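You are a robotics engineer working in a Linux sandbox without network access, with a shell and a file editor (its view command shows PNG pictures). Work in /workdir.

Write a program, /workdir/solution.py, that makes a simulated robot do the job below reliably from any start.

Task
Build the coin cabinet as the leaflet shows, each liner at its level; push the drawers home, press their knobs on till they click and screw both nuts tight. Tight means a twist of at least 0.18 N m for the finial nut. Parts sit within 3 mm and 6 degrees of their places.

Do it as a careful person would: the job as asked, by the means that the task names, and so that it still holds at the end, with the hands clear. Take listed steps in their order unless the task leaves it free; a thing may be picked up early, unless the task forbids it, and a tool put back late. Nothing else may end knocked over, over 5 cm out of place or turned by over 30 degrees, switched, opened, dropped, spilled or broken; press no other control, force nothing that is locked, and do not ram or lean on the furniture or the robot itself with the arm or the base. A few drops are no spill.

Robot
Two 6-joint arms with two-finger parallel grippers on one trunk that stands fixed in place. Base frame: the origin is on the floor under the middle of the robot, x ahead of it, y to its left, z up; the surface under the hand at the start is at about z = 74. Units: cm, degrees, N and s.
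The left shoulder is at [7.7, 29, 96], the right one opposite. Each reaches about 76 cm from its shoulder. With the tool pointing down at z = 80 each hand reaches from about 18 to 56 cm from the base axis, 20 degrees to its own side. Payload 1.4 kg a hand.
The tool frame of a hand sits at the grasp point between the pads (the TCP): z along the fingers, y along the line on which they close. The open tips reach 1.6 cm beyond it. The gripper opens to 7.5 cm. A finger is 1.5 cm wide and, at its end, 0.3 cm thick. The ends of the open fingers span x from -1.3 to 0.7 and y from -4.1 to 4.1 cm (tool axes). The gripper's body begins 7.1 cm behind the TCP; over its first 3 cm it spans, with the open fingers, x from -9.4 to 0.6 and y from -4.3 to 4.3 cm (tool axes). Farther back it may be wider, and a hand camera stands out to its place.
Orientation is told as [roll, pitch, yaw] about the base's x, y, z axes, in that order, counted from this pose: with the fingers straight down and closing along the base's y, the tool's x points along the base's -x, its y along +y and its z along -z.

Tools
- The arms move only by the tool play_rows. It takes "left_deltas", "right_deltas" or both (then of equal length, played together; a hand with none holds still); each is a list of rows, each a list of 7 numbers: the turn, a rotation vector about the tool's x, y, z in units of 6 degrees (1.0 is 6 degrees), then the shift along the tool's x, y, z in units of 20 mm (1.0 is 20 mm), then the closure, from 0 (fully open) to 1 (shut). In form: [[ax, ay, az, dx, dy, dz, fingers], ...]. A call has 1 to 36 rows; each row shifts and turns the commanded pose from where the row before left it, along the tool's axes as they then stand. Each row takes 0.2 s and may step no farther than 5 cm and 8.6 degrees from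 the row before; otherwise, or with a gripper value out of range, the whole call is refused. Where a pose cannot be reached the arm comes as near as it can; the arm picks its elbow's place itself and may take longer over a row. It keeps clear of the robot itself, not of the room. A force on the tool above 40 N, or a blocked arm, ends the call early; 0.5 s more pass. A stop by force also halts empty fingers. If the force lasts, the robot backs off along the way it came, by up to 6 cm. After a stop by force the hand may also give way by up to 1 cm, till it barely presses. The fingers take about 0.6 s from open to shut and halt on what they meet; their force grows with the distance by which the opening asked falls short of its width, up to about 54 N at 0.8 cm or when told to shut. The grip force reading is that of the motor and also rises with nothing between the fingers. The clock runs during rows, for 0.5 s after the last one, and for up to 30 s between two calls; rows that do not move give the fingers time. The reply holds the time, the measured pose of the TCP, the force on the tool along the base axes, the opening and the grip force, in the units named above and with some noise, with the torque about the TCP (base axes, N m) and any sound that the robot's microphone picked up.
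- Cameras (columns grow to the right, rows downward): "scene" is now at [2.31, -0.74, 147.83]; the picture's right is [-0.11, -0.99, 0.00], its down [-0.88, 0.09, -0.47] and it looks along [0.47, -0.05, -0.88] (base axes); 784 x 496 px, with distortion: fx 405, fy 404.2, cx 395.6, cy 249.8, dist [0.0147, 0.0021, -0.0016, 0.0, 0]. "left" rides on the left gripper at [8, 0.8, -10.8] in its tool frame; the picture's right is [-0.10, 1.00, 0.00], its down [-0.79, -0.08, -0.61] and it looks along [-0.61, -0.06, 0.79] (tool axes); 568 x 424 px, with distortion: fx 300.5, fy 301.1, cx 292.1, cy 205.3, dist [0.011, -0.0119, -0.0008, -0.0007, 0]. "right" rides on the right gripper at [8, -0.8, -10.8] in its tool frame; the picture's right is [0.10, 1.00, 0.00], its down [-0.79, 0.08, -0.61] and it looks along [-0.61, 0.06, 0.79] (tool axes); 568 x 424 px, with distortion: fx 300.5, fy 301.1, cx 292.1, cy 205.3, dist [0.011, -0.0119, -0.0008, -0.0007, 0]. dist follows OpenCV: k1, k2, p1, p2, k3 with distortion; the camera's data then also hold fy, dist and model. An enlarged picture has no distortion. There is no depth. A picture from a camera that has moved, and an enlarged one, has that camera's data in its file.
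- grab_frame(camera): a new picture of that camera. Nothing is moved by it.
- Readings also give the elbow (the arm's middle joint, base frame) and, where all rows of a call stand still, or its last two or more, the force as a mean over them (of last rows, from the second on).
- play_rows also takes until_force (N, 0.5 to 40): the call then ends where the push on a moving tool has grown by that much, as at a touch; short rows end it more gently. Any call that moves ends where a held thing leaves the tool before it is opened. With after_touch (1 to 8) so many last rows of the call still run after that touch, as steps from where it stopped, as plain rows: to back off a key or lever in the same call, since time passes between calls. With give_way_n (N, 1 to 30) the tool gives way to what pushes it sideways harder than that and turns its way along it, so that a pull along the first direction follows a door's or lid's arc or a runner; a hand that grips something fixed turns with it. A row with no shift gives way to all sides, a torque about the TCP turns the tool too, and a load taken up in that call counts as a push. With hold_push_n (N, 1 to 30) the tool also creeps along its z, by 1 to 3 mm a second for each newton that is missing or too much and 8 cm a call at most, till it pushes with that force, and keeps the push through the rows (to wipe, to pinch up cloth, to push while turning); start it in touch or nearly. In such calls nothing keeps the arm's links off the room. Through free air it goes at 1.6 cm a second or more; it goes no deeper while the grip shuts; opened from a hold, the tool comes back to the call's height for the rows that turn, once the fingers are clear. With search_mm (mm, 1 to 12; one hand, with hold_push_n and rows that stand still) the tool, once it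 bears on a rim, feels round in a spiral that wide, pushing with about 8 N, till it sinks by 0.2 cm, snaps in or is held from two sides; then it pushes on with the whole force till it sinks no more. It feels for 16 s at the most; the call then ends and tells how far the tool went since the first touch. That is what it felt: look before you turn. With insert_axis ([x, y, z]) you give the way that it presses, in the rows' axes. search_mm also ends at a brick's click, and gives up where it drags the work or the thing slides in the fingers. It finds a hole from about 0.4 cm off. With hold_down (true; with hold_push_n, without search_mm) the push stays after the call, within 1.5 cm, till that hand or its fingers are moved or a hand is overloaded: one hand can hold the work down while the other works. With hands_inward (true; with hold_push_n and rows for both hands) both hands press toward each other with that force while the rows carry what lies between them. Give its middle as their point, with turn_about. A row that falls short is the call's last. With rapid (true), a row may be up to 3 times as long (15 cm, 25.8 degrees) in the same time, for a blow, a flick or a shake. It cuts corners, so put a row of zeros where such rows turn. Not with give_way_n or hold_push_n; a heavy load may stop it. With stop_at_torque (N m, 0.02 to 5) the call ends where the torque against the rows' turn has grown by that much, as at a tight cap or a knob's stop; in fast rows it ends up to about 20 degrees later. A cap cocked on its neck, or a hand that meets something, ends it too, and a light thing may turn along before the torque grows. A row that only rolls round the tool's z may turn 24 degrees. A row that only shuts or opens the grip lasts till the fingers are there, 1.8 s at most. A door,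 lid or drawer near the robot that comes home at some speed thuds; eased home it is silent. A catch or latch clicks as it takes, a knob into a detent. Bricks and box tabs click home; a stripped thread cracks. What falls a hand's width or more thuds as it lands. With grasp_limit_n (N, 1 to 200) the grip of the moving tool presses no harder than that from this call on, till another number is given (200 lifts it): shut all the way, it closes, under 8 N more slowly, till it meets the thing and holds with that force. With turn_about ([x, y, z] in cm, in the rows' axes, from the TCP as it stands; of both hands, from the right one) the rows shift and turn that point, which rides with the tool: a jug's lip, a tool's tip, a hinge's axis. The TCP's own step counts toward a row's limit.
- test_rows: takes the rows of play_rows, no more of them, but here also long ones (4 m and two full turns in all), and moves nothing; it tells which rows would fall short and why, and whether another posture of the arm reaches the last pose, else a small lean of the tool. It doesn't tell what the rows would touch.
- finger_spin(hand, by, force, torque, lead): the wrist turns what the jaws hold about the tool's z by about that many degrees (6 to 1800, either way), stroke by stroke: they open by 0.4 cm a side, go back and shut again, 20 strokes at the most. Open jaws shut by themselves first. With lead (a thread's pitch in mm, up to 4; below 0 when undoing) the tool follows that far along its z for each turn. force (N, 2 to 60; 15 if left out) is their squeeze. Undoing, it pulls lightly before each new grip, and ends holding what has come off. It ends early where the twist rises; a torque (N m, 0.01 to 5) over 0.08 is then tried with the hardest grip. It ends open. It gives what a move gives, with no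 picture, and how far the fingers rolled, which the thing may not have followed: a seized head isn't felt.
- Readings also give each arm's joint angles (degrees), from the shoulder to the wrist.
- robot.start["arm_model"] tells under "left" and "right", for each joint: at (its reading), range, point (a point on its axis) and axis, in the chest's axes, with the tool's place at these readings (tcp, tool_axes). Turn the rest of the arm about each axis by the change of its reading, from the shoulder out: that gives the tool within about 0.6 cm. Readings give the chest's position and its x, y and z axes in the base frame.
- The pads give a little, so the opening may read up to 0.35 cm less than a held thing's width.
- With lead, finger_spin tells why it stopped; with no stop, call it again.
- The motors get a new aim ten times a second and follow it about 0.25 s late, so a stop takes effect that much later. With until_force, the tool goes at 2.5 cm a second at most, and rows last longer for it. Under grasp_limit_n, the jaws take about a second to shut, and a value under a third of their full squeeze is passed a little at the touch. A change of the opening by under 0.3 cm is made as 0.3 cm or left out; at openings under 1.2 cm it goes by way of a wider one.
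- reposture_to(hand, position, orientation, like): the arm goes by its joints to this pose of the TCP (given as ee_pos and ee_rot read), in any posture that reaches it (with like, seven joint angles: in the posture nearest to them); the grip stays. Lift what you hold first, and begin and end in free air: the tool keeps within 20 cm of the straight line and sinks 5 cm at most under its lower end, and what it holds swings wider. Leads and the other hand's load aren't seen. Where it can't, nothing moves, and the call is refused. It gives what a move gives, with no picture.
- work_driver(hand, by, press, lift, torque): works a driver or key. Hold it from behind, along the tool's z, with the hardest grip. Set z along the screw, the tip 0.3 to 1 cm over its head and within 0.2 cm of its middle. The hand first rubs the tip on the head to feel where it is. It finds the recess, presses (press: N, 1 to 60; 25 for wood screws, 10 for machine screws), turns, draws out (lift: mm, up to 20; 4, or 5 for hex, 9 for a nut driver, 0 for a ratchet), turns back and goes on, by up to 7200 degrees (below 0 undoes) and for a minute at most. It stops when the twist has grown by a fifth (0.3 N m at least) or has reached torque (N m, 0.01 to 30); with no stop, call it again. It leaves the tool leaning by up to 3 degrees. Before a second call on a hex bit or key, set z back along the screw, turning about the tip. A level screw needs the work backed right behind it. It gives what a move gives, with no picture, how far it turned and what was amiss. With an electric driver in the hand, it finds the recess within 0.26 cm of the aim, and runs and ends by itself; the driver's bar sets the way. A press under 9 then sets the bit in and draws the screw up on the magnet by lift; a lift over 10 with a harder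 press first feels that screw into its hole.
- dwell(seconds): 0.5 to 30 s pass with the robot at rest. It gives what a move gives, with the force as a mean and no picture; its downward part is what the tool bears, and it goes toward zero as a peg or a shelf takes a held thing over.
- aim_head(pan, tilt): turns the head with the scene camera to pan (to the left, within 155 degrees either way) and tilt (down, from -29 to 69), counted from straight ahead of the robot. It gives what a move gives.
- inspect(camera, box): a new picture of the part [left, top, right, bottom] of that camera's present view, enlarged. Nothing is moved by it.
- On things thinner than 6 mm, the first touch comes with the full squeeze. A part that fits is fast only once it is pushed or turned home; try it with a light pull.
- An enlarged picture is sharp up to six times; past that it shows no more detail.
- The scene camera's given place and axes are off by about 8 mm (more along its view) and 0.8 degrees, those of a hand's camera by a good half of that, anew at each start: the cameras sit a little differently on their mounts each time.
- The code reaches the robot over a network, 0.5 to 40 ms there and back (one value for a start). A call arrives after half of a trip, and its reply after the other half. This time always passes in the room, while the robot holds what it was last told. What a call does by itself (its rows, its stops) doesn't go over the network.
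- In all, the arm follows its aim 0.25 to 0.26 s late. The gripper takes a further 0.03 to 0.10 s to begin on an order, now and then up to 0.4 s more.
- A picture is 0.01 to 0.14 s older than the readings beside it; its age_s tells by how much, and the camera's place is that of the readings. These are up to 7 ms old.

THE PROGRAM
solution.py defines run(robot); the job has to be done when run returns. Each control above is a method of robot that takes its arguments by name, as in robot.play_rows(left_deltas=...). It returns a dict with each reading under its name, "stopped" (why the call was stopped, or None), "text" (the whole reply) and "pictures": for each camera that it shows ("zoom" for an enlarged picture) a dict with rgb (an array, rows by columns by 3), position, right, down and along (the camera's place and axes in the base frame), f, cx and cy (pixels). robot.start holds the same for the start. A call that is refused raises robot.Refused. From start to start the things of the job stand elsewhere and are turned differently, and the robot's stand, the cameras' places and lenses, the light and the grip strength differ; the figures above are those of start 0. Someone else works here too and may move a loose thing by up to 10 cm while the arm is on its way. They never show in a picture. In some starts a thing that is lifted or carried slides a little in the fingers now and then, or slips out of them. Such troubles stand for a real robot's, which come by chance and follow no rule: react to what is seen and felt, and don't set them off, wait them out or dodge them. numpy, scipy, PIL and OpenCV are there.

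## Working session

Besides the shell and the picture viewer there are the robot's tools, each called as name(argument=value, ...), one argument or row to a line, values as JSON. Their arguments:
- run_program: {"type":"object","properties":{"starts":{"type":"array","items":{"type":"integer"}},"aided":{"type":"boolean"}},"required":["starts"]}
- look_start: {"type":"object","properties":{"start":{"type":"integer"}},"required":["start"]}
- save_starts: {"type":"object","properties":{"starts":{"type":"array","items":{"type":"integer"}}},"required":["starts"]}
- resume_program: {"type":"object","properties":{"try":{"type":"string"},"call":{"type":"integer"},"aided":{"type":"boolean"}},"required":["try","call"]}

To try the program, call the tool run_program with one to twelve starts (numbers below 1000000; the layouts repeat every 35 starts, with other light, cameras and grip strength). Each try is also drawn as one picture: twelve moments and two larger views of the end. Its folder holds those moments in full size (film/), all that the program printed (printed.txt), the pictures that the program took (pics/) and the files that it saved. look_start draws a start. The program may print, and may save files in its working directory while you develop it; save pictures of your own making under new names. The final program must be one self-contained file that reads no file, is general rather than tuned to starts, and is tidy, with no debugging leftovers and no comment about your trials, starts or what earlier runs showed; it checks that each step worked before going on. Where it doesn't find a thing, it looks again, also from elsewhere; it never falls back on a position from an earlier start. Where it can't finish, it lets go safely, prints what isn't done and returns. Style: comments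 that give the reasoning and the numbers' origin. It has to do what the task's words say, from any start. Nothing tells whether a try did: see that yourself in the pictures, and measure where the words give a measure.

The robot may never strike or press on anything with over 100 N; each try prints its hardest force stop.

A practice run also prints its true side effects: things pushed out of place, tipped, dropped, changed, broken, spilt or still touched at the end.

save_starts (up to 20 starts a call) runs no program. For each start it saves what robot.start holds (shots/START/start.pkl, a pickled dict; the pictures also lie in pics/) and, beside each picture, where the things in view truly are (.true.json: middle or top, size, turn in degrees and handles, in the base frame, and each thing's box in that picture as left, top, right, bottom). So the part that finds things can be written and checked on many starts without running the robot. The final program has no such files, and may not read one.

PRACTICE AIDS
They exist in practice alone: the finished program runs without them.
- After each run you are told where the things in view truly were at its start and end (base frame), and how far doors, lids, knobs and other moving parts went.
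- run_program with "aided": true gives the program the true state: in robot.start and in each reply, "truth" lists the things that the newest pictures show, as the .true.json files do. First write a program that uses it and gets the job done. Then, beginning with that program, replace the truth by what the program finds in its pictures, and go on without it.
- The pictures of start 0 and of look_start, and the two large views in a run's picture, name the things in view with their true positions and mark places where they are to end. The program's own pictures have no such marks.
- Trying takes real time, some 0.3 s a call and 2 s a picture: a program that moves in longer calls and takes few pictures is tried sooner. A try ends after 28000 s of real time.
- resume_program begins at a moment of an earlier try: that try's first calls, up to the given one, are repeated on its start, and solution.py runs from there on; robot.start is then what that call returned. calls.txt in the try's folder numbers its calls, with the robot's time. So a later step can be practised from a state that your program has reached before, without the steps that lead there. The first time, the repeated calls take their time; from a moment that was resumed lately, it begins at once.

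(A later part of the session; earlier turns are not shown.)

```bash
cd /workdir; cat src/i_grips.py
```

```text
# ---------------------------------------------------------------------------
# Ways to hold each part, and the choice of arm, grip and, if need be, a place to change grip
# ---------------------------------------------------------------------------
SPARE = 0.4         # the least gap between an opened finger and the part
PANELS = {'left side': 1.2, 'right side': 1.2, 'back': 3.0, 'board': 1.8}    # cm that clear their holders


class Grip:
    """The tool's pose in a part's frame, the width between the fingers, and how much it is disliked.

    back is how far the hand draws back along its fingers to be well clear of the part. A grip that is
    not firm will do to move a part, but not to fit it.
    """

    def __init__(self, T, width, cost, back=2.8, firm=True):
        self.T, self.width, self.cost, self.back, self.firm = T, width, cost, back, firm


def drawn_back(T, distance):
    """One tool pose or many, drawn back along the fingers."""
    return shifted(T, -np.asarray(distance)[..., None] * T[..., :3, 2])


def pinches(tips, across, tilts, width, cost=0.0, down=-EZ, firm=True):
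    """Grips that close along across and reach down to one of the tips, leaning by the tilts."""
    grips = []
    for tip, tilt, y in itertools.product(tips, tilts, (across, -across)):
        z = rot(across, tilt) @ down
        # A leaning finger reaches the tip with its lower corner, 0.72 cm from its middle.
        end = tip + 0.72 * np.clip(tilt / 30, -1, 1) * np.cross(across, z)
        T = pose(end - FINGERTIP * z, np.c_[np.cross(y, z), y, z])
        grips.append(Grip(T, width, cost + 0.3 * (tilt / 60) ** 2, firm=firm))
    return grips


def grip_table():
    leans, fine = range(-75, 76, 15), range(-60, 61, 5)
    # A side is held above its upper rail, the drawer's front above the liner.
    side = pinches([(x, 0, 9.5) for x in (-3.5, -1, 2)], EY, leans, 1.32)
    liner = pinches([(0, 0, 0.85)], EX, leans[1:-1], 0.42)
    table = {
        'left side': side, 'right side': side,
        'back': pinches([(0, y, 9.6) for y in (-3, -1.5, 0, 1.5, 3)], EX, fine, 0.5),
        'drawer': [g for y in (-3.7, -2, 0, 2, 3.7) for g in pinches([(0.395, y, 1.15)], EX, leans[1:-1], 0.79, 0.03 * abs(y))]
        + pinches([(9.33, 0, 0.6)], EX, leans[2:-2], 0.48, 0.8)
        + pinches([(x, y, 0.6) for x in (4, 7) for y in both(5.475)], EY, leans[2:-2], 0.51, 0.8),
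        'top': pinches([(-0.83, 0, 1.45)], EX, leans[1:-1], 3.86) + pinches([(-0.83, 0, 1.45)], EY, leans[1:-1], 5.92, 0.1),
        'board': pinches([(0, y, 2.3) for y in (-2.5, 0, 2.5)], EX, fine, 0.6),
        # At the end of its reach the hand lies so flat that its camera leaves only the nut's upper part to hold.
        'nut': pinches([(0, 0, 0.35)], EY, (-45, -30, 0, 30, 45), NUT_WIDTH)
        + pinches([(-0.3, 0, 0.75)], EY, (49, 53), NUT_WIDTH, 1, firm=False),
        # A knob is taken from the side at which it may lie uppermost.
        # One that lies in a tight place may be taken barely below its middle, or by its two ends.
        'knob': pinches([(-0.62, 0, 1.25)], EY, (-15, 0, 15), 1.8, down=-EX)
        + pinches([(-0.62, 0, 1.5)], EY, (-55, -50, -45, -40, -35, -25), 1.8, down=-EX)
        + pinches([(-0.15, 0, 1.0)], EY, (-30, -15, 0, 15, 30), 1.8, 1.5, -EX, False)
        + pinches([(x, 0, 0.55) for x in (-0.62, -0.15)], EZ, (0,), 2.5, 2, -EX, False),
        **dict.fromkeys(WELL_RADII, liner)}
    backs = np.arange(2.8, 7, 0.5)
    for kind, grips in table.items():
        def room(grip, opening, distances):
            balls = hand_balls(opening)
            T = np.array([drawn_back(grip.T, d) for d in distances])
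            return clearance(placed(balls, T), balls[:, 3], [Body(kind, SHAPES[kind])])

        # Drop the grips for which the hand would run into the part itself, or takes long to get clear of it.
        table[kind] = []
        for grip in grips:
            clear = room(grip, 0, backs) > 0.7
            if clear.any() and (kind in ('nut', 'knob') or room(grip, grip.width + 2 * SPARE, (0, 1, 2)).min() > 0.1):
                grip.back = backs[clear.argmax()]
                table[kind].append(grip)
    return table


def hooks(kind):
    """Grips that reach forward over the top edge of an upright panel, to pull it along by."""
    lo, hi = SHAPES[kind].bounds
    grips = []
    for y, tilt, lean, roll, facing in itertools.product(
            (-2.5, 0, 2.5), (15, 25, 35), (-40, -20, 0, 20, 40), both(90), (0, 180)):
        R = rot(EZ, facing) @ rot(EY, 180 - tilt) @ rot(EZ, roll) @ rot(EY, lean)
        # The pads meet the panel with their tips on one face and at its top edge on the other.
        width = (hi[0] - lo[0]) / math.cos(math.radians(tilt)) + 1.5 * math.sin(math.radians(tilt))
        grips.append(Grip(pose((0, y, hi[2] - 0.8) - 0.8 * R[:, 2], R), width, tilt / 30 + abs(lean) / 60 + abs(y) / 8))
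    return grips


def pokes():
    """Ways to touch a face that looks along -x with the shut fingers' tips, in the frame of the point touched."""
    grips = []
    for dip, heading, roll in itertools.product(range(15, 91, 15), range(-45, 46, 15), range(0, 360, 90)):
        R = rot(EZ, heading) @ rot(EY, 90 + dip) @ rot(EZ, roll)
        tips = corners((-0.8, -0.3, FINGERTIP), (0.65, 0.3, FINGERTIP)) @ R.T
        foremost = tips[tips[:, 0] > tips[:, 0].max() - 0.01].mean(0)
        # The hand's camera should be in front of the face, to see it.
        blind = R[0] @ (8, 0, -10.8) - foremost[0] > -2
        grips.append(Grip(pose(-foremost, R), 0, abs(heading) / 40 + 0.3 * (roll % 180 > 0) + 2 * blind))
    return grips


def spinners():
    """Grips for turning a nut. The grasp point lies beside the wrist's axis, so a small lean keeps the wrist
    more still. The nut lies well inside the pads, since at their straight edge it would be squeezed out."""
    return [pinches([(0, 0, 0.35)], EY, (tilt,), NUT_WIDTH)[0].T @ pose((0.35, 0, 0)) for tilt in (-8, 0, -16, 8)]


def twins(kind):
    """The turns about its own z after which a part of this kind looks the same."""
    count = 24 if kind in ('nut', 'knob') else 2 if kind == 'back' or kind in WELL_RADII else 1
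    return [flat_pose(0, 0, 0, 360 * i / count) for i in range(count)]


class Stop:
    """A pose in which a part is taken or left, the way out of it (cm, base axes), and its cost.

    twin is the turn of the part that it stands for; short, at a seat, is how far from home the part is left.
    """

    def __init__(self, T, out, cost=0.0, twin=None, short=None):
        self.T, self.out, self.cost, self.twin, self.short = T, np.asarray(out, float), cost, twin, short


def ease(arm, stops, grips, bodies=None, most=300, wary=False):
    """How well the arm can serve each stop with each grip: 0 at best, -inf if not at all.

    Without bodies only the joints are judged. With them, the most promising pairs are also checked
    for room: on the way in with the part, and on the way out with opened fingers. The other arm
    is taken to make way, unless wary.
    """
    T = np.array([s.T for s in stops])[:, None] @ np.array([g.T for g in grips])
    out = np.array([s.out for s in stops])[:, None]
    back = np.array([g.back for g in grips])
    keys = [drawn_back(T, back * k) for k in (0, 0.5, 1)] + [shifted(T, out * k) for k in (0.3, 0.65, 1)]
    q, slack = arm.backward(np.stack(keys, 2))
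    slack = np.where(np.abs(np.diff(q[:, :, [2, 1, 0, 3, 4, 5]], axis=2)).max((2, 3)) < 45, slack.min(2), -1)
    score = np.where(slack > 1.5, -3 * np.exp(-slack / 5), -np.inf) - np.array([s.cost for s in stops])[:, None]
    score -= 2.5 * arm.unlucky(q).max(2)
    score[np.outer([s.short is not None for s in stops], [not g.firm for g in grips])] = -np.inf
    if bodies is None:
        return score
    # Each grip's best stops come first.
    order = np.argsort((np.argsort(np.argsort(-score, 0), 0) - 0.1 * score).ravel())[:most]
    pairs = np.array(np.unravel_index(order[np.isfinite(score.ravel()[order])], score.shape)).T
    checked = np.full(score.shape, -np.inf)
    widths = np.array([g.width for g in grips])
    for width in set(widths[pairs[:, 1]]):
        i, j = pairs[widths[pairs[:, 1]] == width].T
        room = arm.room(q[i, j].reshape(-1, 6), bodies, width + 2 * SPARE, wary=wary).reshape(-1, 6).min(1)
        checked[i, j] = np.where(room > 0.05, score[i, j] - 2 * np.exp(-room / 0.25), -np.inf)
    return checked


def pick_stops(part):
    out = PANELS.get(part.kind, 2.0) * EZ if part.way_out is None else part.way_out
    return [Stop(part.world @ S, out, twin=S) for S in twins(part.kind)]


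def best_grip(arms, stops, grips, bodies, wary=False):
    """The arm and the grip that serve all of the stops best."""
    score = np.array([ease(arm, stops, grips, bodies, 600, wary).sum(0) - [g.cost for g in grips] for arm in arms])
    if not np.isfinite(score.max()):
        raise Trouble('no hand reaches there')
    k, j = np.unravel_index(score.argmax(), score.shape)
    log('GRIP', arms[k].name, score.max(), grips[j].T[:3, 3], 'z', grips[j].T[:3, 2], 'x', grips[j].T[:3, 0])  #DBG
    return arms[k], grips[j]


class Move:
    """One carry: the arm, the grip, and the stops at its two ends."""

    def __init__(self, arm, grip, start, end, score):
        self.arm, self.grip, self.start, self.end, self.score = arm, grip, start, end, score


def best_move(arms, grips, starts, ends, bodies, spots):
    """The best carry from one of the starts to one of the ends, or the first of two by way of a spot.

    The bodies are in the way; spots() lists free places on the table.
    """
    dislike = np.array([g.cost for g in grips])
    take = {arm: ease(arm, starts, grips, bodies) - dislike for arm in arms}
    leave = {arm: ease(arm, ends, grips, bodies) for arm in arms}
    moves = []
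    for arm in arms:
        total = take[arm].max(0) + leave[arm].max(0)
        j = total.argmax()
        moves.append(Move(arm, grips[j], starts[take[arm][:, j].argmax()], ends[leave[arm][:, j].argmax()], total[j]))
    # A change of grip costs about as much as a joint right at its limit.
    detour = 3.0
    if max(m.score for m in moves) < -detour - 1 and (places := spots()):
        def totals(stops, obstacles):
            """Per stop the score of the best pair of carries, and the arm and grip of the first."""
            first, second = np.full((2, len(stops), len(arms), len(grips)), -np.inf)
            for k, arm in enumerate(arms):
                before, after = take[arm].max(0), leave[arm].max(0) - dislike
                used = np.flatnonzero(np.isfinite(np.maximum(before, after)))
                if len(used):
                    there = ease(arm, stops, [grips[j] for j in used], obstacles, 500)
                    first[:, k, used], second[:, k, used] = before[used] + there, after[used] + there
            first, second = first.reshape(len(stops), -1), second.reshape(len(stops), -1)
            return first.max(1) + second.max(1) - detour, first.argmax(1)

        rough = totals(places, None)[0]
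        ranked = [places[i] for i in np.argsort(-rough) if np.isfinite(rough[i])]
        for batch in [ranked[:24]] + [ranked[24 + k::max(8, len(ranked) // 24)] for k in range(8)]:
            if batch:
                total, first = totals(batch, bodies)
                i = total.argmax()
                k, j = divmod(first[i], len(grips))
                moves.append(Move(arms[k], grips[j], starts[take[arms[k]][:, j].argmax()], batch[i], total[i]))
                if total[i] > -detour - 2.5:
                    break
    move = max(moves, key=lambda m: m.score)
    return move if np.isfinite(move.score) else None
```

```bash
cd /workdir; head -c 29000 src/j_hands.py
```

```text
# ---------------------------------------------------------------------------
# Handling: taking a part, carrying it, feeding it into its seat and letting go
# ---------------------------------------------------------------------------
PARK = np.array([10.0, -30, 95, 80, 0, 0])     # the hand is high, close in and out of the head's view
NUDGED = spread((0.15, 0.15, 0.005), (0.03, 0.03, 0.7))      # the doubt in a thing that may have been touched
# The pads fix a held part's place across the fingers; it may slide and swivel between them.
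IN_HAND, SLID = spread((0.25, 0.08, 0.25), (0.7, 2.5, 0.7)), spread((0.9, 0.1, 0.9), (1, 10, 1))


class Seat:
    """Where a part goes, and how.

    where() gives its pose from what was last seen of the hosts, a dict of their doubts. It comes in
    against out, a direction in that pose's frame, and meets something that has to fit at each
    of the gates (cm from home). It is let go at one of the shorts (cm from home), after it has
    been lowered by sink.
    """

    def __init__(self, where, hosts=None, gates=(), out=EZ, shorts=(0,), air=1.0, sink=0.0):
        self.where, self.hosts, self.gates, self.out, self.shorts = where, hosts or {}, gates, out, shorts
        self.hover, self.sink = max(gates, default=0.3) + air, sink

    def pose(self, depth, twin):
        return self.where() @ pose(depth * self.out) @ twin

    def depth(self, part):
        return at(inv(self.where()), part.world[:3, 3]) @ self.out

    def outward(self):
        return self.where()[:3, :3] @ self.out

    def stops(self, kind):
        return [Stop(self.pose(short, S), self.outward() * (self.hover - short), 0.15 * short, S, short)
                for S in twins(kind) for short in self.shorts]

    def rest(self, depth, twin=np.eye(4)):
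        """The pose in which a part that is let go at this depth comes to rest."""
        return shifted(self.pose(depth, twin), -self.sink * EZ)

    def off(self, part, short=0):
        """How far the worst corner of the part lies from its place; for a round part, the worst end."""
        points = part.shape.corners * ((0, 0, 1) if isinstance(part.shape, Turned) else 1)
        places = [at(self.rest(short, S), points) for S in twins(part.kind)]
        return np.linalg.norm(places - at(part.world, points), axis=2).max(1).min()

    def takes(self, part):
        """Whether the part was seen in its place. If so, its height and tilt are the seat's from now on."""
        depth = np.clip(self.depth(part), 0, max(self.shorts) and max(self.shorts) + 0.5)
        if self.off(part, depth) > (0.6 if self.gates else 1.5):
            return False
        T = min((self.rest(depth, S) for S in twins(part.kind)), key=lambda T: apart(T, part.world)[1])
        part.move_to(nudged(T, gap(part.world, T) * (1, 1, 0, 0, 0, 1)))
        return True


class Hands(Bench):
    def __init__(self, robot):
        super().__init__(robot)
        self.grips = grip_table()

    def travel(self, arm, goal, must=True):
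        """Go to the posture through free air. Returns whether there was a way."""
        cargo = upright = None
        if arm.held:
            cargo = np.vstack([skin(p, arm.tool.T) for p in self.parts if arm.tool in p.lineage()])
            upright = arm.held.T[:3, 2] if arm.held.kind == 'drawer' else None
        way = arm.route(goal, self.obstacles(arm.tool), arm.opening, cargo, upright)
        if way is None and must:
            raise Trouble(f'the {arm.name} arm has no free way')
        if way is None:
            return False
        arm.follow(way[1:], 12 if arm.held else 18)
        log('travel', arm.name, len(way) - 1, 'legs to', arm.tool.T[:3, 3], goal.round(), 'lag', arm.aim - arm.q)  #DBG
        return True

    def park(self, arm):
        goal = PARK * (arm.side, 1, 1, 1, 1, 1)
        if np.abs(arm.q - goal).max() > 4:
            self.travel(arm, goal)

    def get_bearings(self, arm, tray):
        """The readings are some degrees off; views of the tray from well above it show by how much."""
        for yaws, lean in (((0, 20, 40), 10), ((-50, -35, -20, 50, 70), -10)):
            q, slack = arm.backward(np.array([pose((min(tray.T[0, 3] - 6, 38), np.clip(tray.T[1, 3], -34, 34), 97),
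                                                   rot(EZ, arm.side * yaw) @ rot(EY, 180 + lean)) for yaw in yaws]))
            self.travel(arm, q[(np.minimum(slack, 5) - 0.01 * np.arange(len(q)) - 5 * arm.unlucky(q)).argmax()])
            if not self.look([arm], {}):
                raise Trouble(f'the {arm.name} hand does not recognise its tray')
        log('errors', arm.errors[:6] * (1, 1, 1, 57, 57, 57), arm.errors[6:])  #DBG

    def best_opening(self, arm, part, T, grip):
        """The opening that leaves the fingers most room as they come to the pose T or leave it."""
        q, width = arm.reach([drawn_back(T, d) for d in spaced(0, grip.back, 1)]), grip.width
        bodies = self.obstacles(part) if isinstance(part.shape, Turned) else self.obstacles()
        spares = np.minimum([SPARE, 0.55, 0.7, 0.9], (FULL_OPENING - width) / 2)
        room = [min(arm.room(q, bodies, width + 2 * s, wary=False).min(), s) + 0.1 * s for s in spares]
        return width + 2 * spares[np.argmax(room)]

    def see_loose(self, arm, part):
        """Measure a part that lies before the hand."""
        around = at(part.world, corners(part.shape.bounds[0] - 1, part.shape.bounds[1] + 1))
        close = around if isinstance(part.shape, Turned) else None
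        return self.look([arm], {part: spread((0.3, 0.3, 0.05), (0.5, 0.5, 2.5))}, around, close)

    def close_on(self, arm, part, grip, hold, force=200):
        """Bring the fingers round the part, by sight, and shut them. hold() is the hand's pose for that."""
        def short(distance):
            return drawn_back(hold(), distance)

        opening = self.best_opening(arm, part, hold(), grip)
        arm.open_to(opening)
        self.travel(arm, arm.reach(short(grip.back)))
        for _ in range(3):
            if not self.see_loose(arm, part):
                part.doubted = True
                raise Trouble(f'the {part.name} is not where it was')
            far = arm.miss(short(grip.back), TIPS) > 0.8
            arm.settle(short(grip.back), within=0.2, tries=2)
            if not far:
                break
        arm.slide(short(0.4))
        arm.settle(hold(), within=0.1, tries=4)
        log(' at grip, miss', gap(arm.tool.T, hold()) * (1, 1, 1, 57, 57, 57), 'opening %.2f' % opening)  #DBG
        self.pinch(arm, part, grip, force)

    def pinch(self, arm, part, grip, force):
        opening = arm.opening
        arm.open_to(0, grasp_limit_n=force)
        log(' closed', arm.opening)  #DBG
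        if not max(grip.width - (0.4 if force == 200 else 1), grip.width / 3) < arm.opening < grip.width + 0.3:
            arm.open_to(opening)
            arm.slide(drawn_back(arm.tool.T, grip.back))
            raise Trouble(f'the fingers missed the {part.name}')

    def take(self, part, move):
        arm, grip, stop = move.arm, move.grip, move.start
        part.T = part.T @ stop.twin
        log('TAKE', part.name, arm.name, 'score %.1f' % move.score, 'tcp', grip.T[:3, 3], 'z', grip.T[:3, 2], 'x', grip.T[:3, 0], 'to', move.end.T[:3, 3], round(yaw_of(move.end.T)))  #DBG
        self.park(arm.other)
        self.close_on(arm, part, grip, lambda: part.world @ grip.T)
        part.attach(arm.tool)
        arm.held, arm.grip, part.way_out = part, grip, None
        # The pads have squared the part up; only its place along them and its swivel stay as they were.
        off = part.T @ grip.T
        part.T = pose(off[:3, 3] * (1, 0, 1), rot(EY, math.degrees(rotvec(off)[1]))) @ inv(grip.T)
        arm.slide(shifted(arm.tool.T, stop.out + 0.3 * EZ), 4)
        self.check_grip(arm)

    def play_both(self, aims):
        """Run both arms through as many aims. Returns why they were stopped, if they were."""
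        for i in range(0, len(aims[0]), 36):
            rows = {arm.name + '_deltas': arm.rows(own[i:i + 36]) for arm, own in zip(self.arms, aims)}
            if stopped := self.left.heed(self.robot.play_rows(**rows)):
                self.right.aim = self.right.q
                return stopped
        return None

    def carry_plinth(self, goal, height):
        """Lift the plinth by both rods, since it would swing round one, and set it down at the goal.

        The hands hold the rods at the height and keep their bearing; the rods roll between the pads.
        """
        plinth, lift = self.plinth, 3.5 * EZ
        midway = nudged(plinth.T, gap(goal, plinth.T) / 2)
        holds = []
        for arm in self.arms:
            rod = (0, arm.side * math.copysign(ROD_Y, midway[1, 1]), height)
            grips = [Grip(pose(R=rot(EZ, -arm.side * heading) @ rot(EY, 90 + dip)), 0.5, 0, 3.3)
                     for heading in range(10, 81, 10) for dip in (15, 30, 45)]
            stops = [Stop(pose(at(T, rod)), lift) for T in (plinth.T, midway, goal)]
            grip = best_grip([arm], stops, grips, self.obstacles(plinth))[1]
            holds.append(lambda T, rod=rod, grip=grip: pose(at(T, rod)) @ grip.T)
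            self.close_on(arm, plinth, grip, lambda: holds[-1](plinth.T))
        lags = np.zeros((2, 3))
        for way in ([plinth.T, shifted(plinth.T, lift), shifted(goal, lift)], [shifted(goal, lift), shifted(goal, -0.5 * EZ)]):
            way = [T for A, B in zip(way, way[1:]) for T in line(A, B, 0.9)]
            stopped = self.play_both([arm.reach([shifted(hold(T), lag * min(1, (i + 1) / 3)) for i, T in enumerate(way)])
                                      for arm, hold, lag in zip(self.arms, holds, lags)])
            if stopped:
                break
            # The load pulls the hands off their aims; that is made up for on the way down.
            lags[:, :2] = np.mean([(hold(way[-1]) - arm.tool.T)[:2, 3] for arm, hold in zip(self.arms, holds)], 0)
        log(' carried', *[gap(a.tool.T, h(goal)) * (1, 1, 1, 57, 57, 57) for a, h in zip(self.arms, holds)], [a.opening for a in self.arms])  #DBG
        # Where the hands have got to tells where the plinth is, also if they were stopped on the way.
        left, right = (arm.tool.T[:3, 3] for arm in self.arms)
        along = (left - right) * np.sign(midway[1, 1])
        plinth.T = flat_pose(*(left + right)[:2] / 2, TABLE_Z, math.degrees(math.atan2(-along[0], along[1])))
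        for arm in self.arms:
            if stopped:
                arm.slide(shifted(arm.tool.T, (TABLE_Z + height - arm.tool.T[2, 3]) * EZ), 3)
            arm.relax()
        for arm in self.arms:
            arm.open_to(3)
            arm.slide(drawn_back(arm.tool.T, 4))
        if not self.look(self.arms, {plinth: 9 * NUDGED}, at(plinth.T, plinth.shape.corners)):
            raise Trouble('the plinth is not seen where it was set down')

    def check_grip(self, arm):
        if not arm.holds():
            part, arm.held = arm.held, None
            part.attach(None)
            part.found = False
            raise Trouble(f'the {part.name} has slipped out of the {arm.name} hand')

    def spots(self, part, barred=()):
        """Free, level places between and on the trays where the part can wait, clear of the barred bodies."""
        frame, stops, lo, hi = self.between, [], *part.shape.bounds
        period = 180 if len(twins(part.kind)) == 2 else 360
        for x, y in itertools.product(np.arange(-16, 17, 4), np.arange(-56, 41, 4)):
            point = at(frame, (x, y, 0))
            level = self.level_at(point)
            for yaw in range(0, 360 if part.kind != 'nut' else 181, 30):
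                T = lying(*point[:2], level, yaw) if part.kind == 'knob' else \
                    flat_pose(*point[:2], level, yaw) @ pose(-(lo + hi) / 2 * (1, 1, 0))
                outline = at(T, corners(lo - 0.7, hi + 0.7))
                if all(self.level_at(c) == level for c in outline[::2]) and at(inv(frame), outline)[:, 0].min() > -20.5:
                    stops.append(Stop(T, 1.5 * EZ, 0.01 * abs(y), np.eye(4)))
        balls = skin(part, part.world)
        others = [b for b in self.obstacles(part) if b not in (self.fixtures['table'], *self.trays.values())]
        room = clearance(placed(balls, np.array([s.T for s in stops])), balls[:, 3], others + self.holders + list(barred))
        return [s for s, r in zip(stops, room) if r > 1.0]

    def set_aside(self, part, spots):
        move = self.plan(part, spots, list) if spots else None
        if move is None:
            raise Trouble(f'there is no place to set the {part.name} aside')
        self.take(part, move)
        self.set_down(move.arm, move.end)

    def best_stop(self, arm, stops):
        """The stop that the arm serves best with the grip that it has, or None."""
        score = ease(arm, stops, [Grip(inv(arm.held.T), arm.grip.width, 0, arm.grip.back)], self.obstacles(arm.tool))[:, 0]
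        return stops[score.argmax()] if np.isfinite(score.max()) else None

    def plan(self, part, ends, spots):
        return best_move(self.arms, self.grips[part.kind], pick_stops(part), ends, self.obstacles(part), spots)

    def set_down(self, arm, spot):
        self.put(arm, Seat(lambda: spot.T, out=spot.T[2, :3]), Stop(spot.T, spot.out, twin=spot.twin, short=0), None)

    def fetch(self, part, seat):
        """Get the part into a hand that can take it to the seat. Returns that arm and its stop there."""
        for _ in range(3):
            arm, spot = next((a for a in self.arms if a.held is part), None), None
            ends = seat.stops(part.kind)
            if arm is None:
                move = self.plan(part, ends, lambda: self.spots(part))
                if move is None:
                    raise Trouble(f'no hand can bring the {part.name} to its place')
                self.take(part, move)
                arm, spot = move.arm, None if move.end in ends else move.end
            if spot is None:
                end = self.best_stop(arm, seat.stops(part.kind))
                if end is not None:
                    return arm, end
                spot = self.best_stop(arm, self.spots(part))
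                if spot is None:
                    raise Trouble(f'there is no place to change the grip on the {part.name}')
            self.set_down(arm, spot)
        raise Trouble(f'no grip on the {part.name} suits its place')

    def watch(self, arm, point, subjects=(), postures=(), distances=(7, 11, 16)):
        """Bring the free hand's camera to where it sees the point from another side than the head does.

        The subjects should show round the point, and the other arm needs room at each of its postures.
        """
        turns = [rot(EZ, azimuth) @ rot(EY, 90 + dip) @ rot(EZ, roll)
                 for azimuth in range(-120, 121, 15) for dip in (10, 30, 50, 70) for roll in range(0, 360, 45)]
        # These places in the tool's frame show in the free half of the picture, well beyond the fingertips.
        T = np.array([pose(point, R) @ pose((0.45 * (d - 7), 0, -d)) for R in turns for d in distances])
        q, slack = arm.backward(T)
        eyes = at_many(T, arm.camera.T[:3, 3])
        sine = np.linalg.norm(np.cross(unit(point - eyes), unit(point - self.head.T[:3, 3])), axis=1)
        score = sine - 0.02 * np.linalg.norm(point - eyes, axis=1) - 0.0005 * np.abs(q - arm.q).sum(1) - 0.5 * arm.unlucky(q)
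        order = [k for k in np.argsort(-score) if slack[k] > 8 and sine[k] > 0.5][:400]
        worker, here = arm.other, arm.other.q
        for worker.q in [*postures, here]:
            worker.tool.T = worker.forward(worker.q)[1]
            order = [k for k, room in zip(order, arm.room(q[order], self.obstacles(), FULL_OPENING)) if room > 1.25] if order else []
        centres, radii = worker.balls()
        marks = [at(s.world, s.shape.outline(at(inv(s.world), self.head.T[:3, 3]))[0]) for s in subjects]
        marks = [m[np.argsort(np.linalg.norm(m - point, axis=1))[:300:6]] for m in marks]

        def shown(eye, points):
            rays = unit(points - eye)
            along = np.clip((centres - eye) @ rays.T, 0, np.linalg.norm(points - eye, axis=1))
            cut = (np.linalg.norm(eye + along[..., None] * rays - centres[:, None], axis=2) < radii[:, None]).any(0)
            return np.mean(~cut & ~hidden(points, eye, self.things()))

        order = sorted(order[:90], key=lambda k: -score[k] - 0.4 * sum(math.log(shown(eyes[k], m) + 0.02) for m in marks))
        arm.open_to(FULL_OPENING)
        for k in order[:3]:
            log(' watch', arm.name, 'from', eyes[k] - point, 'sine %.2f' % sine[k], [round(shown(eyes[k], m), 2) for m in marks])  #DBG
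            if self.travel(arm, q[k], must=False):
                return True
        return False

    def nose(self, part, seat, twin):
        """The corners of the end that goes in first, in the part's frame."""
        return part.shape.corners[np.argsort(part.shape.corners @ (twin[:3, :3].T @ seat.out))[:4]]

    def see_held(self, arms, seat, points):
        """Measure the held part against its hosts, with a close look at these points of it. Returns whether it was seen."""
        self.check_grip(arms[0])
        part = arms[0].held
        around = at(part.world, corners(points.min(0) - 2, points.max(0) + 2))
        return (self.look(arms, {**seat.hosts, part: IN_HAND}, around, around if isinstance(part.shape, Turned) else None)
                or self.measure(arms, {**{host: 9 * doubt for host, doubt in seat.hosts.items()}, part: SLID}))

    def line_up(self, arms, seat, twin, within):
        """Hold the part just clear of its seat and square to it, by sight."""
        arm, part = arms[0], arms[0].held
        for _ in range(4):
            # A part can be set down by feel alone.
            if not self.see_held(arms, seat, self.nose(part, seat, twin)) and seat.gates:
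                raise Trouble(f'the {part.name} or its place is not seen')
            goal, points = seat.pose(seat.hover, twin) @ inv(part.T), at(part.T, self.nose(part, seat, twin))
            miss = arm.miss(goal, points)
            log('  line up: miss %.2f' % miss, gap(part.world, seat.pose(seat.hover, twin)) * (1, 1, 1, 57, 57, 57))  #DBG
            arm.settle(goal, points, within, 3)
            if miss < 3 * within:
                break

    def astray(self, arm, seat, twin):
        """How far the held part's nose lies beside its way in, at the worst corner."""
        part = arm.held
        return arm.miss(seat.pose(seat.depth(part), twin) @ inv(part.T), at(part.T, self.nose(part, seat, twin)))

    def step(self, arm, seat, twin, stride, steer):
        """Move the held part in by the stride and take out the share steer of its sideways error."""
        part = arm.held
        now = seat.depth(part)
        here, *ahead = arm.reach([seat.pose(d, twin) @ inv(part.T) for d in spaced(now, now - stride, 1)])
        arm.play(arm.paced(arm.aim + ahead - here + steer * (here - arm.q), 4))
        log('   step %.2f -> %.2f astray %.2f' % (stride, seat.depth(part), self.astray(arm, seat, twin)), gap(inv(seat.where()) @ part.world, inv(seat.where()) @ seat.pose(seat.depth(part), twin)) * (1, 1, 1, 57, 57, 57), 'lag', (arm.aim - arm.q).round(1), 'F', arm.force)  #DBG
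        self.check_grip(arm)
        return now - seat.depth(part)

    def feed(self, arm, seat, twin, depth, stride, steer, patience):
        """Move the held part in to the depth. Returns False if something stops it.

        patience is by how many cm the part may fall behind its steps; 0.1 cm is 2 to 3 N downward.
        Sideways the arm is softer, and both the steps and the patience grow with that.
        """
        owed, scale = 0.0, np.clip(arm.softness(seat.outward(), arm.tool.T[:3, 3]) / 0.1, 1, 3)
        while (left := seat.depth(arm.held) - depth) > 0.04:
            asked = min(stride * math.sqrt(scale), left + 0.02 + owed)
            owed = max(0, owed + asked - self.step(arm, seat, twin, asked, steer))
            if owed > patience * scale:
                return False
        return True

    def wiggle(self, arm, seat, twin, radius):
        """Rub the part round on what stops it, in three widening turns, until it sinks in."""
        part = arm.held
        now = seat.depth(part)
        nose = at(part.world, self.nose(part, seat, twin).mean(0))
        push = arm.lead(-2.5 * seat.outward(), nose)
        # The arm is stiff upward, so a level seat gets half the radius that way.
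        sideways = seat.where()[:3, 1]
        across = np.cross(seat.outward(), sideways) * (1, 1, 0.5)
        for shares in np.linspace(0, 1, 36).reshape(3, 12):
            poses = []
            for share in shares:
                angle, r = 6 * np.pi * share, radius * (0.4 + 0.6 * share)
                T = seat.where() @ pose(now * seat.out, rot(seat.out, 3 * r * math.sin(1.6 * angle))) @ twin @ inv(part.T)
                poses.append(shifted(T, r * (math.cos(angle) * across + math.sin(angle) * sideways)))
            # While the joints keep moving, their friction cancels out: the spiral needs no lead but the push.
            arm.play(arm.reach(poses) + push)
            log('   wiggle %.2f: %.2f' % (radius, seat.depth(part)), gap(inv(seat.where()) @ part.world, inv(seat.where()) @ seat.pose(seat.depth(part), twin)) * (1, 1, 1, 57, 57, 57), 'lag', (arm.aim - arm.q).round(1), 'F', arm.force)  #DBG
            if now - seat.depth(part) > 0.15:
                break
        arm.play(arm.paced([arm.reach(seat.pose(seat.depth(part), twin) @ inv(part.T)) + push], 4))

    def pass_gate(self, arm, seat, twin, gate, steer):
        """Ease the part through a place where it has to fit. Returns whether it went through."""
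        beyond = max(gate - 0.6, gate / 2)
        for radius in (0.6, 0.9, 1.2, None):
            if self.feed(arm, seat, twin, beyond, 0.17, steer, 0.3 if radius == 0.6 else 0.4):
                return True
            if radius:
                self.wiggle(arm, seat, twin, radius)
        return False

    def feed_in(self, arm, seat, stop):
        """Take the part from its hover through the gates and home. Returns whether it got there."""
        part, twin = arm.held, stop.twin
        first = max(seat.gates, default=0)
        # The joints take up their play on the way down; the last errors go just above the first gate.
        self.feed(arm, seat, twin, first + 0.3, 0.25, 0.7, 1.2)
        for _ in range(5 * bool(seat.gates)):
            if self.astray(arm, seat, twin) > 0.08 and seat.depth(part) > first + 0.05:
                self.step(arm, seat, twin, 0.02, 0.7)
        for gate in seat.gates:
            if gate < first and not self.feed(arm, seat, twin, gate + 0.25, 0.8, 0.2, 0.7):
                return False
            if not self.pass_gate(arm, seat, twin, gate, 0.3 if gate == first else 0):
                return False
        self.feed(arm, seat, twin, stop.short + 0.3, 0.8, 0.3 * bool(seat.sink), 0.7)
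        # A part that goes all the way is fed on until it bears on its seat.
        self.feed(arm, seat, twin, stop.short or -0.6, 0.17, 0, 0.25)
        if seat.depth(part) > stop.short + 0.3:
            return False
        if seat.sink:
            rest = seat.rest(seat.depth(part))
            self.feed(arm, Seat(lambda: rest), twin, 0, 0.25, 0, 0.6)
        return True

    def let_go(self, arm, host):
        part = arm.held
        arm.relax()
        part.attach(host)
        arm.held = None
        arm.open_to(self.best_opening(arm, part, arm.tool.T, arm.grip))
        arm.slide(drawn_back(arm.tool.T, arm.grip.back + 0.3))

    def looks_home(self, arms, seat, stop):
        """A host that slid away under the push would have felt the same as a part that went in."""
        part = arms[0].held
        self.see_held(arms, seat, part.shape.corners)
        log('  fed in: off %.2f' % seat.off(part, stop.short))  #DBG
        return seat.off(part, stop.short) < 0.55

    def put(self, arm, seat, stop, host, finish=None):
        """Carry the held part to its seat, feed it in and let go. finish() fastens it or checks on it before that."""
        part, twin, arms = arm.held, stop.twin, [arm]
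        log('PUT', part.name, arm.name, seat.where()[:3, 3], stop.short)  #DBG
        self.travel(arm, arm.reach(seat.pose(seat.hover + 0.3, twin) @ inv(part.T)))
        if seat.gates:
            way = [seat.pose(d, twin) @ inv(part.T) for d in spaced(seat.hover, stop.short, 5)]
            mouth = at(seat.pose(seat.gates[0], twin), self.nose(part, seat, twin).mean(0))
            if self.watch(arm.other, mouth, [part, *seat.hosts], list(arm.reach(way + [drawn_back(way[-1], arm.grip.back)]))):
                arms.append(arm.other)
        for _ in range(4):
            self.line_up(arms, seat, twin, 0.12 if seat.gates else 0.3)
            arm.heard = ''
            # After a stop by force the part is drawn out as after any other failure, if it is still held.
            with contextlib.suppress(Trouble):
                if self.feed_in(arm, seat, stop) and (finish is None or finish(arms, seat, stop)):
                    break
            self.check_grip(arm)
            arm.relax()
            arm.slide(shifted(arm.tool.T, seat.outward() * (seat.hover + 0.3 - seat.depth(part))), 4)
        else:
            raise Trouble(f'the {part.name} does not go in')
        self.let_go(arm, host)
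        around = at(part.world, part.shape.corners)
        seen = self.look(arms, {**seat.hosts, part: spread(0.15, 1)}, around, around if isinstance(part.shape, Turned) else None)
        log(' placed', part.name, seen, 'off %.2f' % seat.off(part, stop.short), gap(inv(seat.where()) @ part.world, inv(seat.where()) @ seat.pose(stop.short, twin)) * (1, 1, 1, 57, 57, 57))  #DBG
        if not (seen and seat.takes(part)):
            raise Trouble(f'the {part.name} is not seen in its place')

    def find_in_seat(self, part, seat, host):
        """Look for a part that was let go or lost near its seat. Returns whether it is home there.

        One that has stuck on its way in counts as loose again.
        """
        arm = min(self.arms, key=lambda a: np.linalg.norm(a.base - seat.where()[:3, 3]))
        part.found, part.parent = True, host
        part.move_to(seat.rest(0))
        arms = [arm] * self.watch(arm, part.middle, [part])
        around = at(part.world, part.shape.corners)
        self.look(arms, seat.hosts or {self.plinth: NUDGED}, around, around if isinstance(part.shape, Turned) else None)
        doubt = spread(0.15 + 0.4 * np.abs(host.world[:3, :3].T @ seat.outward()), 2)
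        for depth in spaced(0, max(seat.gates), 1.2):
            part.move_to(seat.rest(depth))
            if self.measure(arms, {**seat.hosts, part: doubt}, SEEN):
                if seat.takes(part):
                    return True
                part.way_out = seat.outward() * (seat.hover - seat.depth(part))
                part.attach(None)
                return False
        part.attach(None)
        part.found = False
        return False

    def push(self, body, point, seat, beyond, doubt, finish=None):
        """Push the body into its seat, and try to by beyond, with the fingertips at this point of its front.

        finish() may press on from there.
        """
        def see():
            if not self.look([arm], {**seat.hosts, body: doubt}, at(body.world, body.shape.corners)):
                raise Trouble(f'the {body.name} is not seen')

        # The room is judged with the body at home and the fingers a little short of it.
        now, way_out = body.world, seat.outward() * (seat.depth(body) + 1)
        body.move_to(seat.where())
        try:
            arm, grip = best_grip(self.arms, [Stop(seat.pose(0.4, pose(point)), way_out)], pokes(), self.obstacles())
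        finally:
            body.move_to(now)
        poke = pose(point) @ grip.T
        self.park(arm.other)
        arm.heard = ''
        arm.open_to(0, grasp_limit_n=20)
        self.travel(arm, arm.reach(seat.pose(seat.depth(body) + 1.3, poke)))
        see()
        arm.settle(seat.pose(seat.depth(body) + 0.6, poke), within=0.2, tries=2)
        arm.slide(seat.pose(0.3, poke), 3)
        arm.settle(seat.pose(-beyond, poke), within=0.08, tries=4)
        log(' pushed', gap(arm.tool.T, seat.pose(0, poke)) * (1, 1, 1, 57, 57, 57), arm.force)  #DBG
        if finish:
            finish(arm)
        arm.relax()
        arm.slide(seat.pose(2.5, poke))
        body.move_to(seat.where())
        see()
```

```bash
cd /workdir; tail -c +29001 src/j_hands.py
```

```text
(no output)
```

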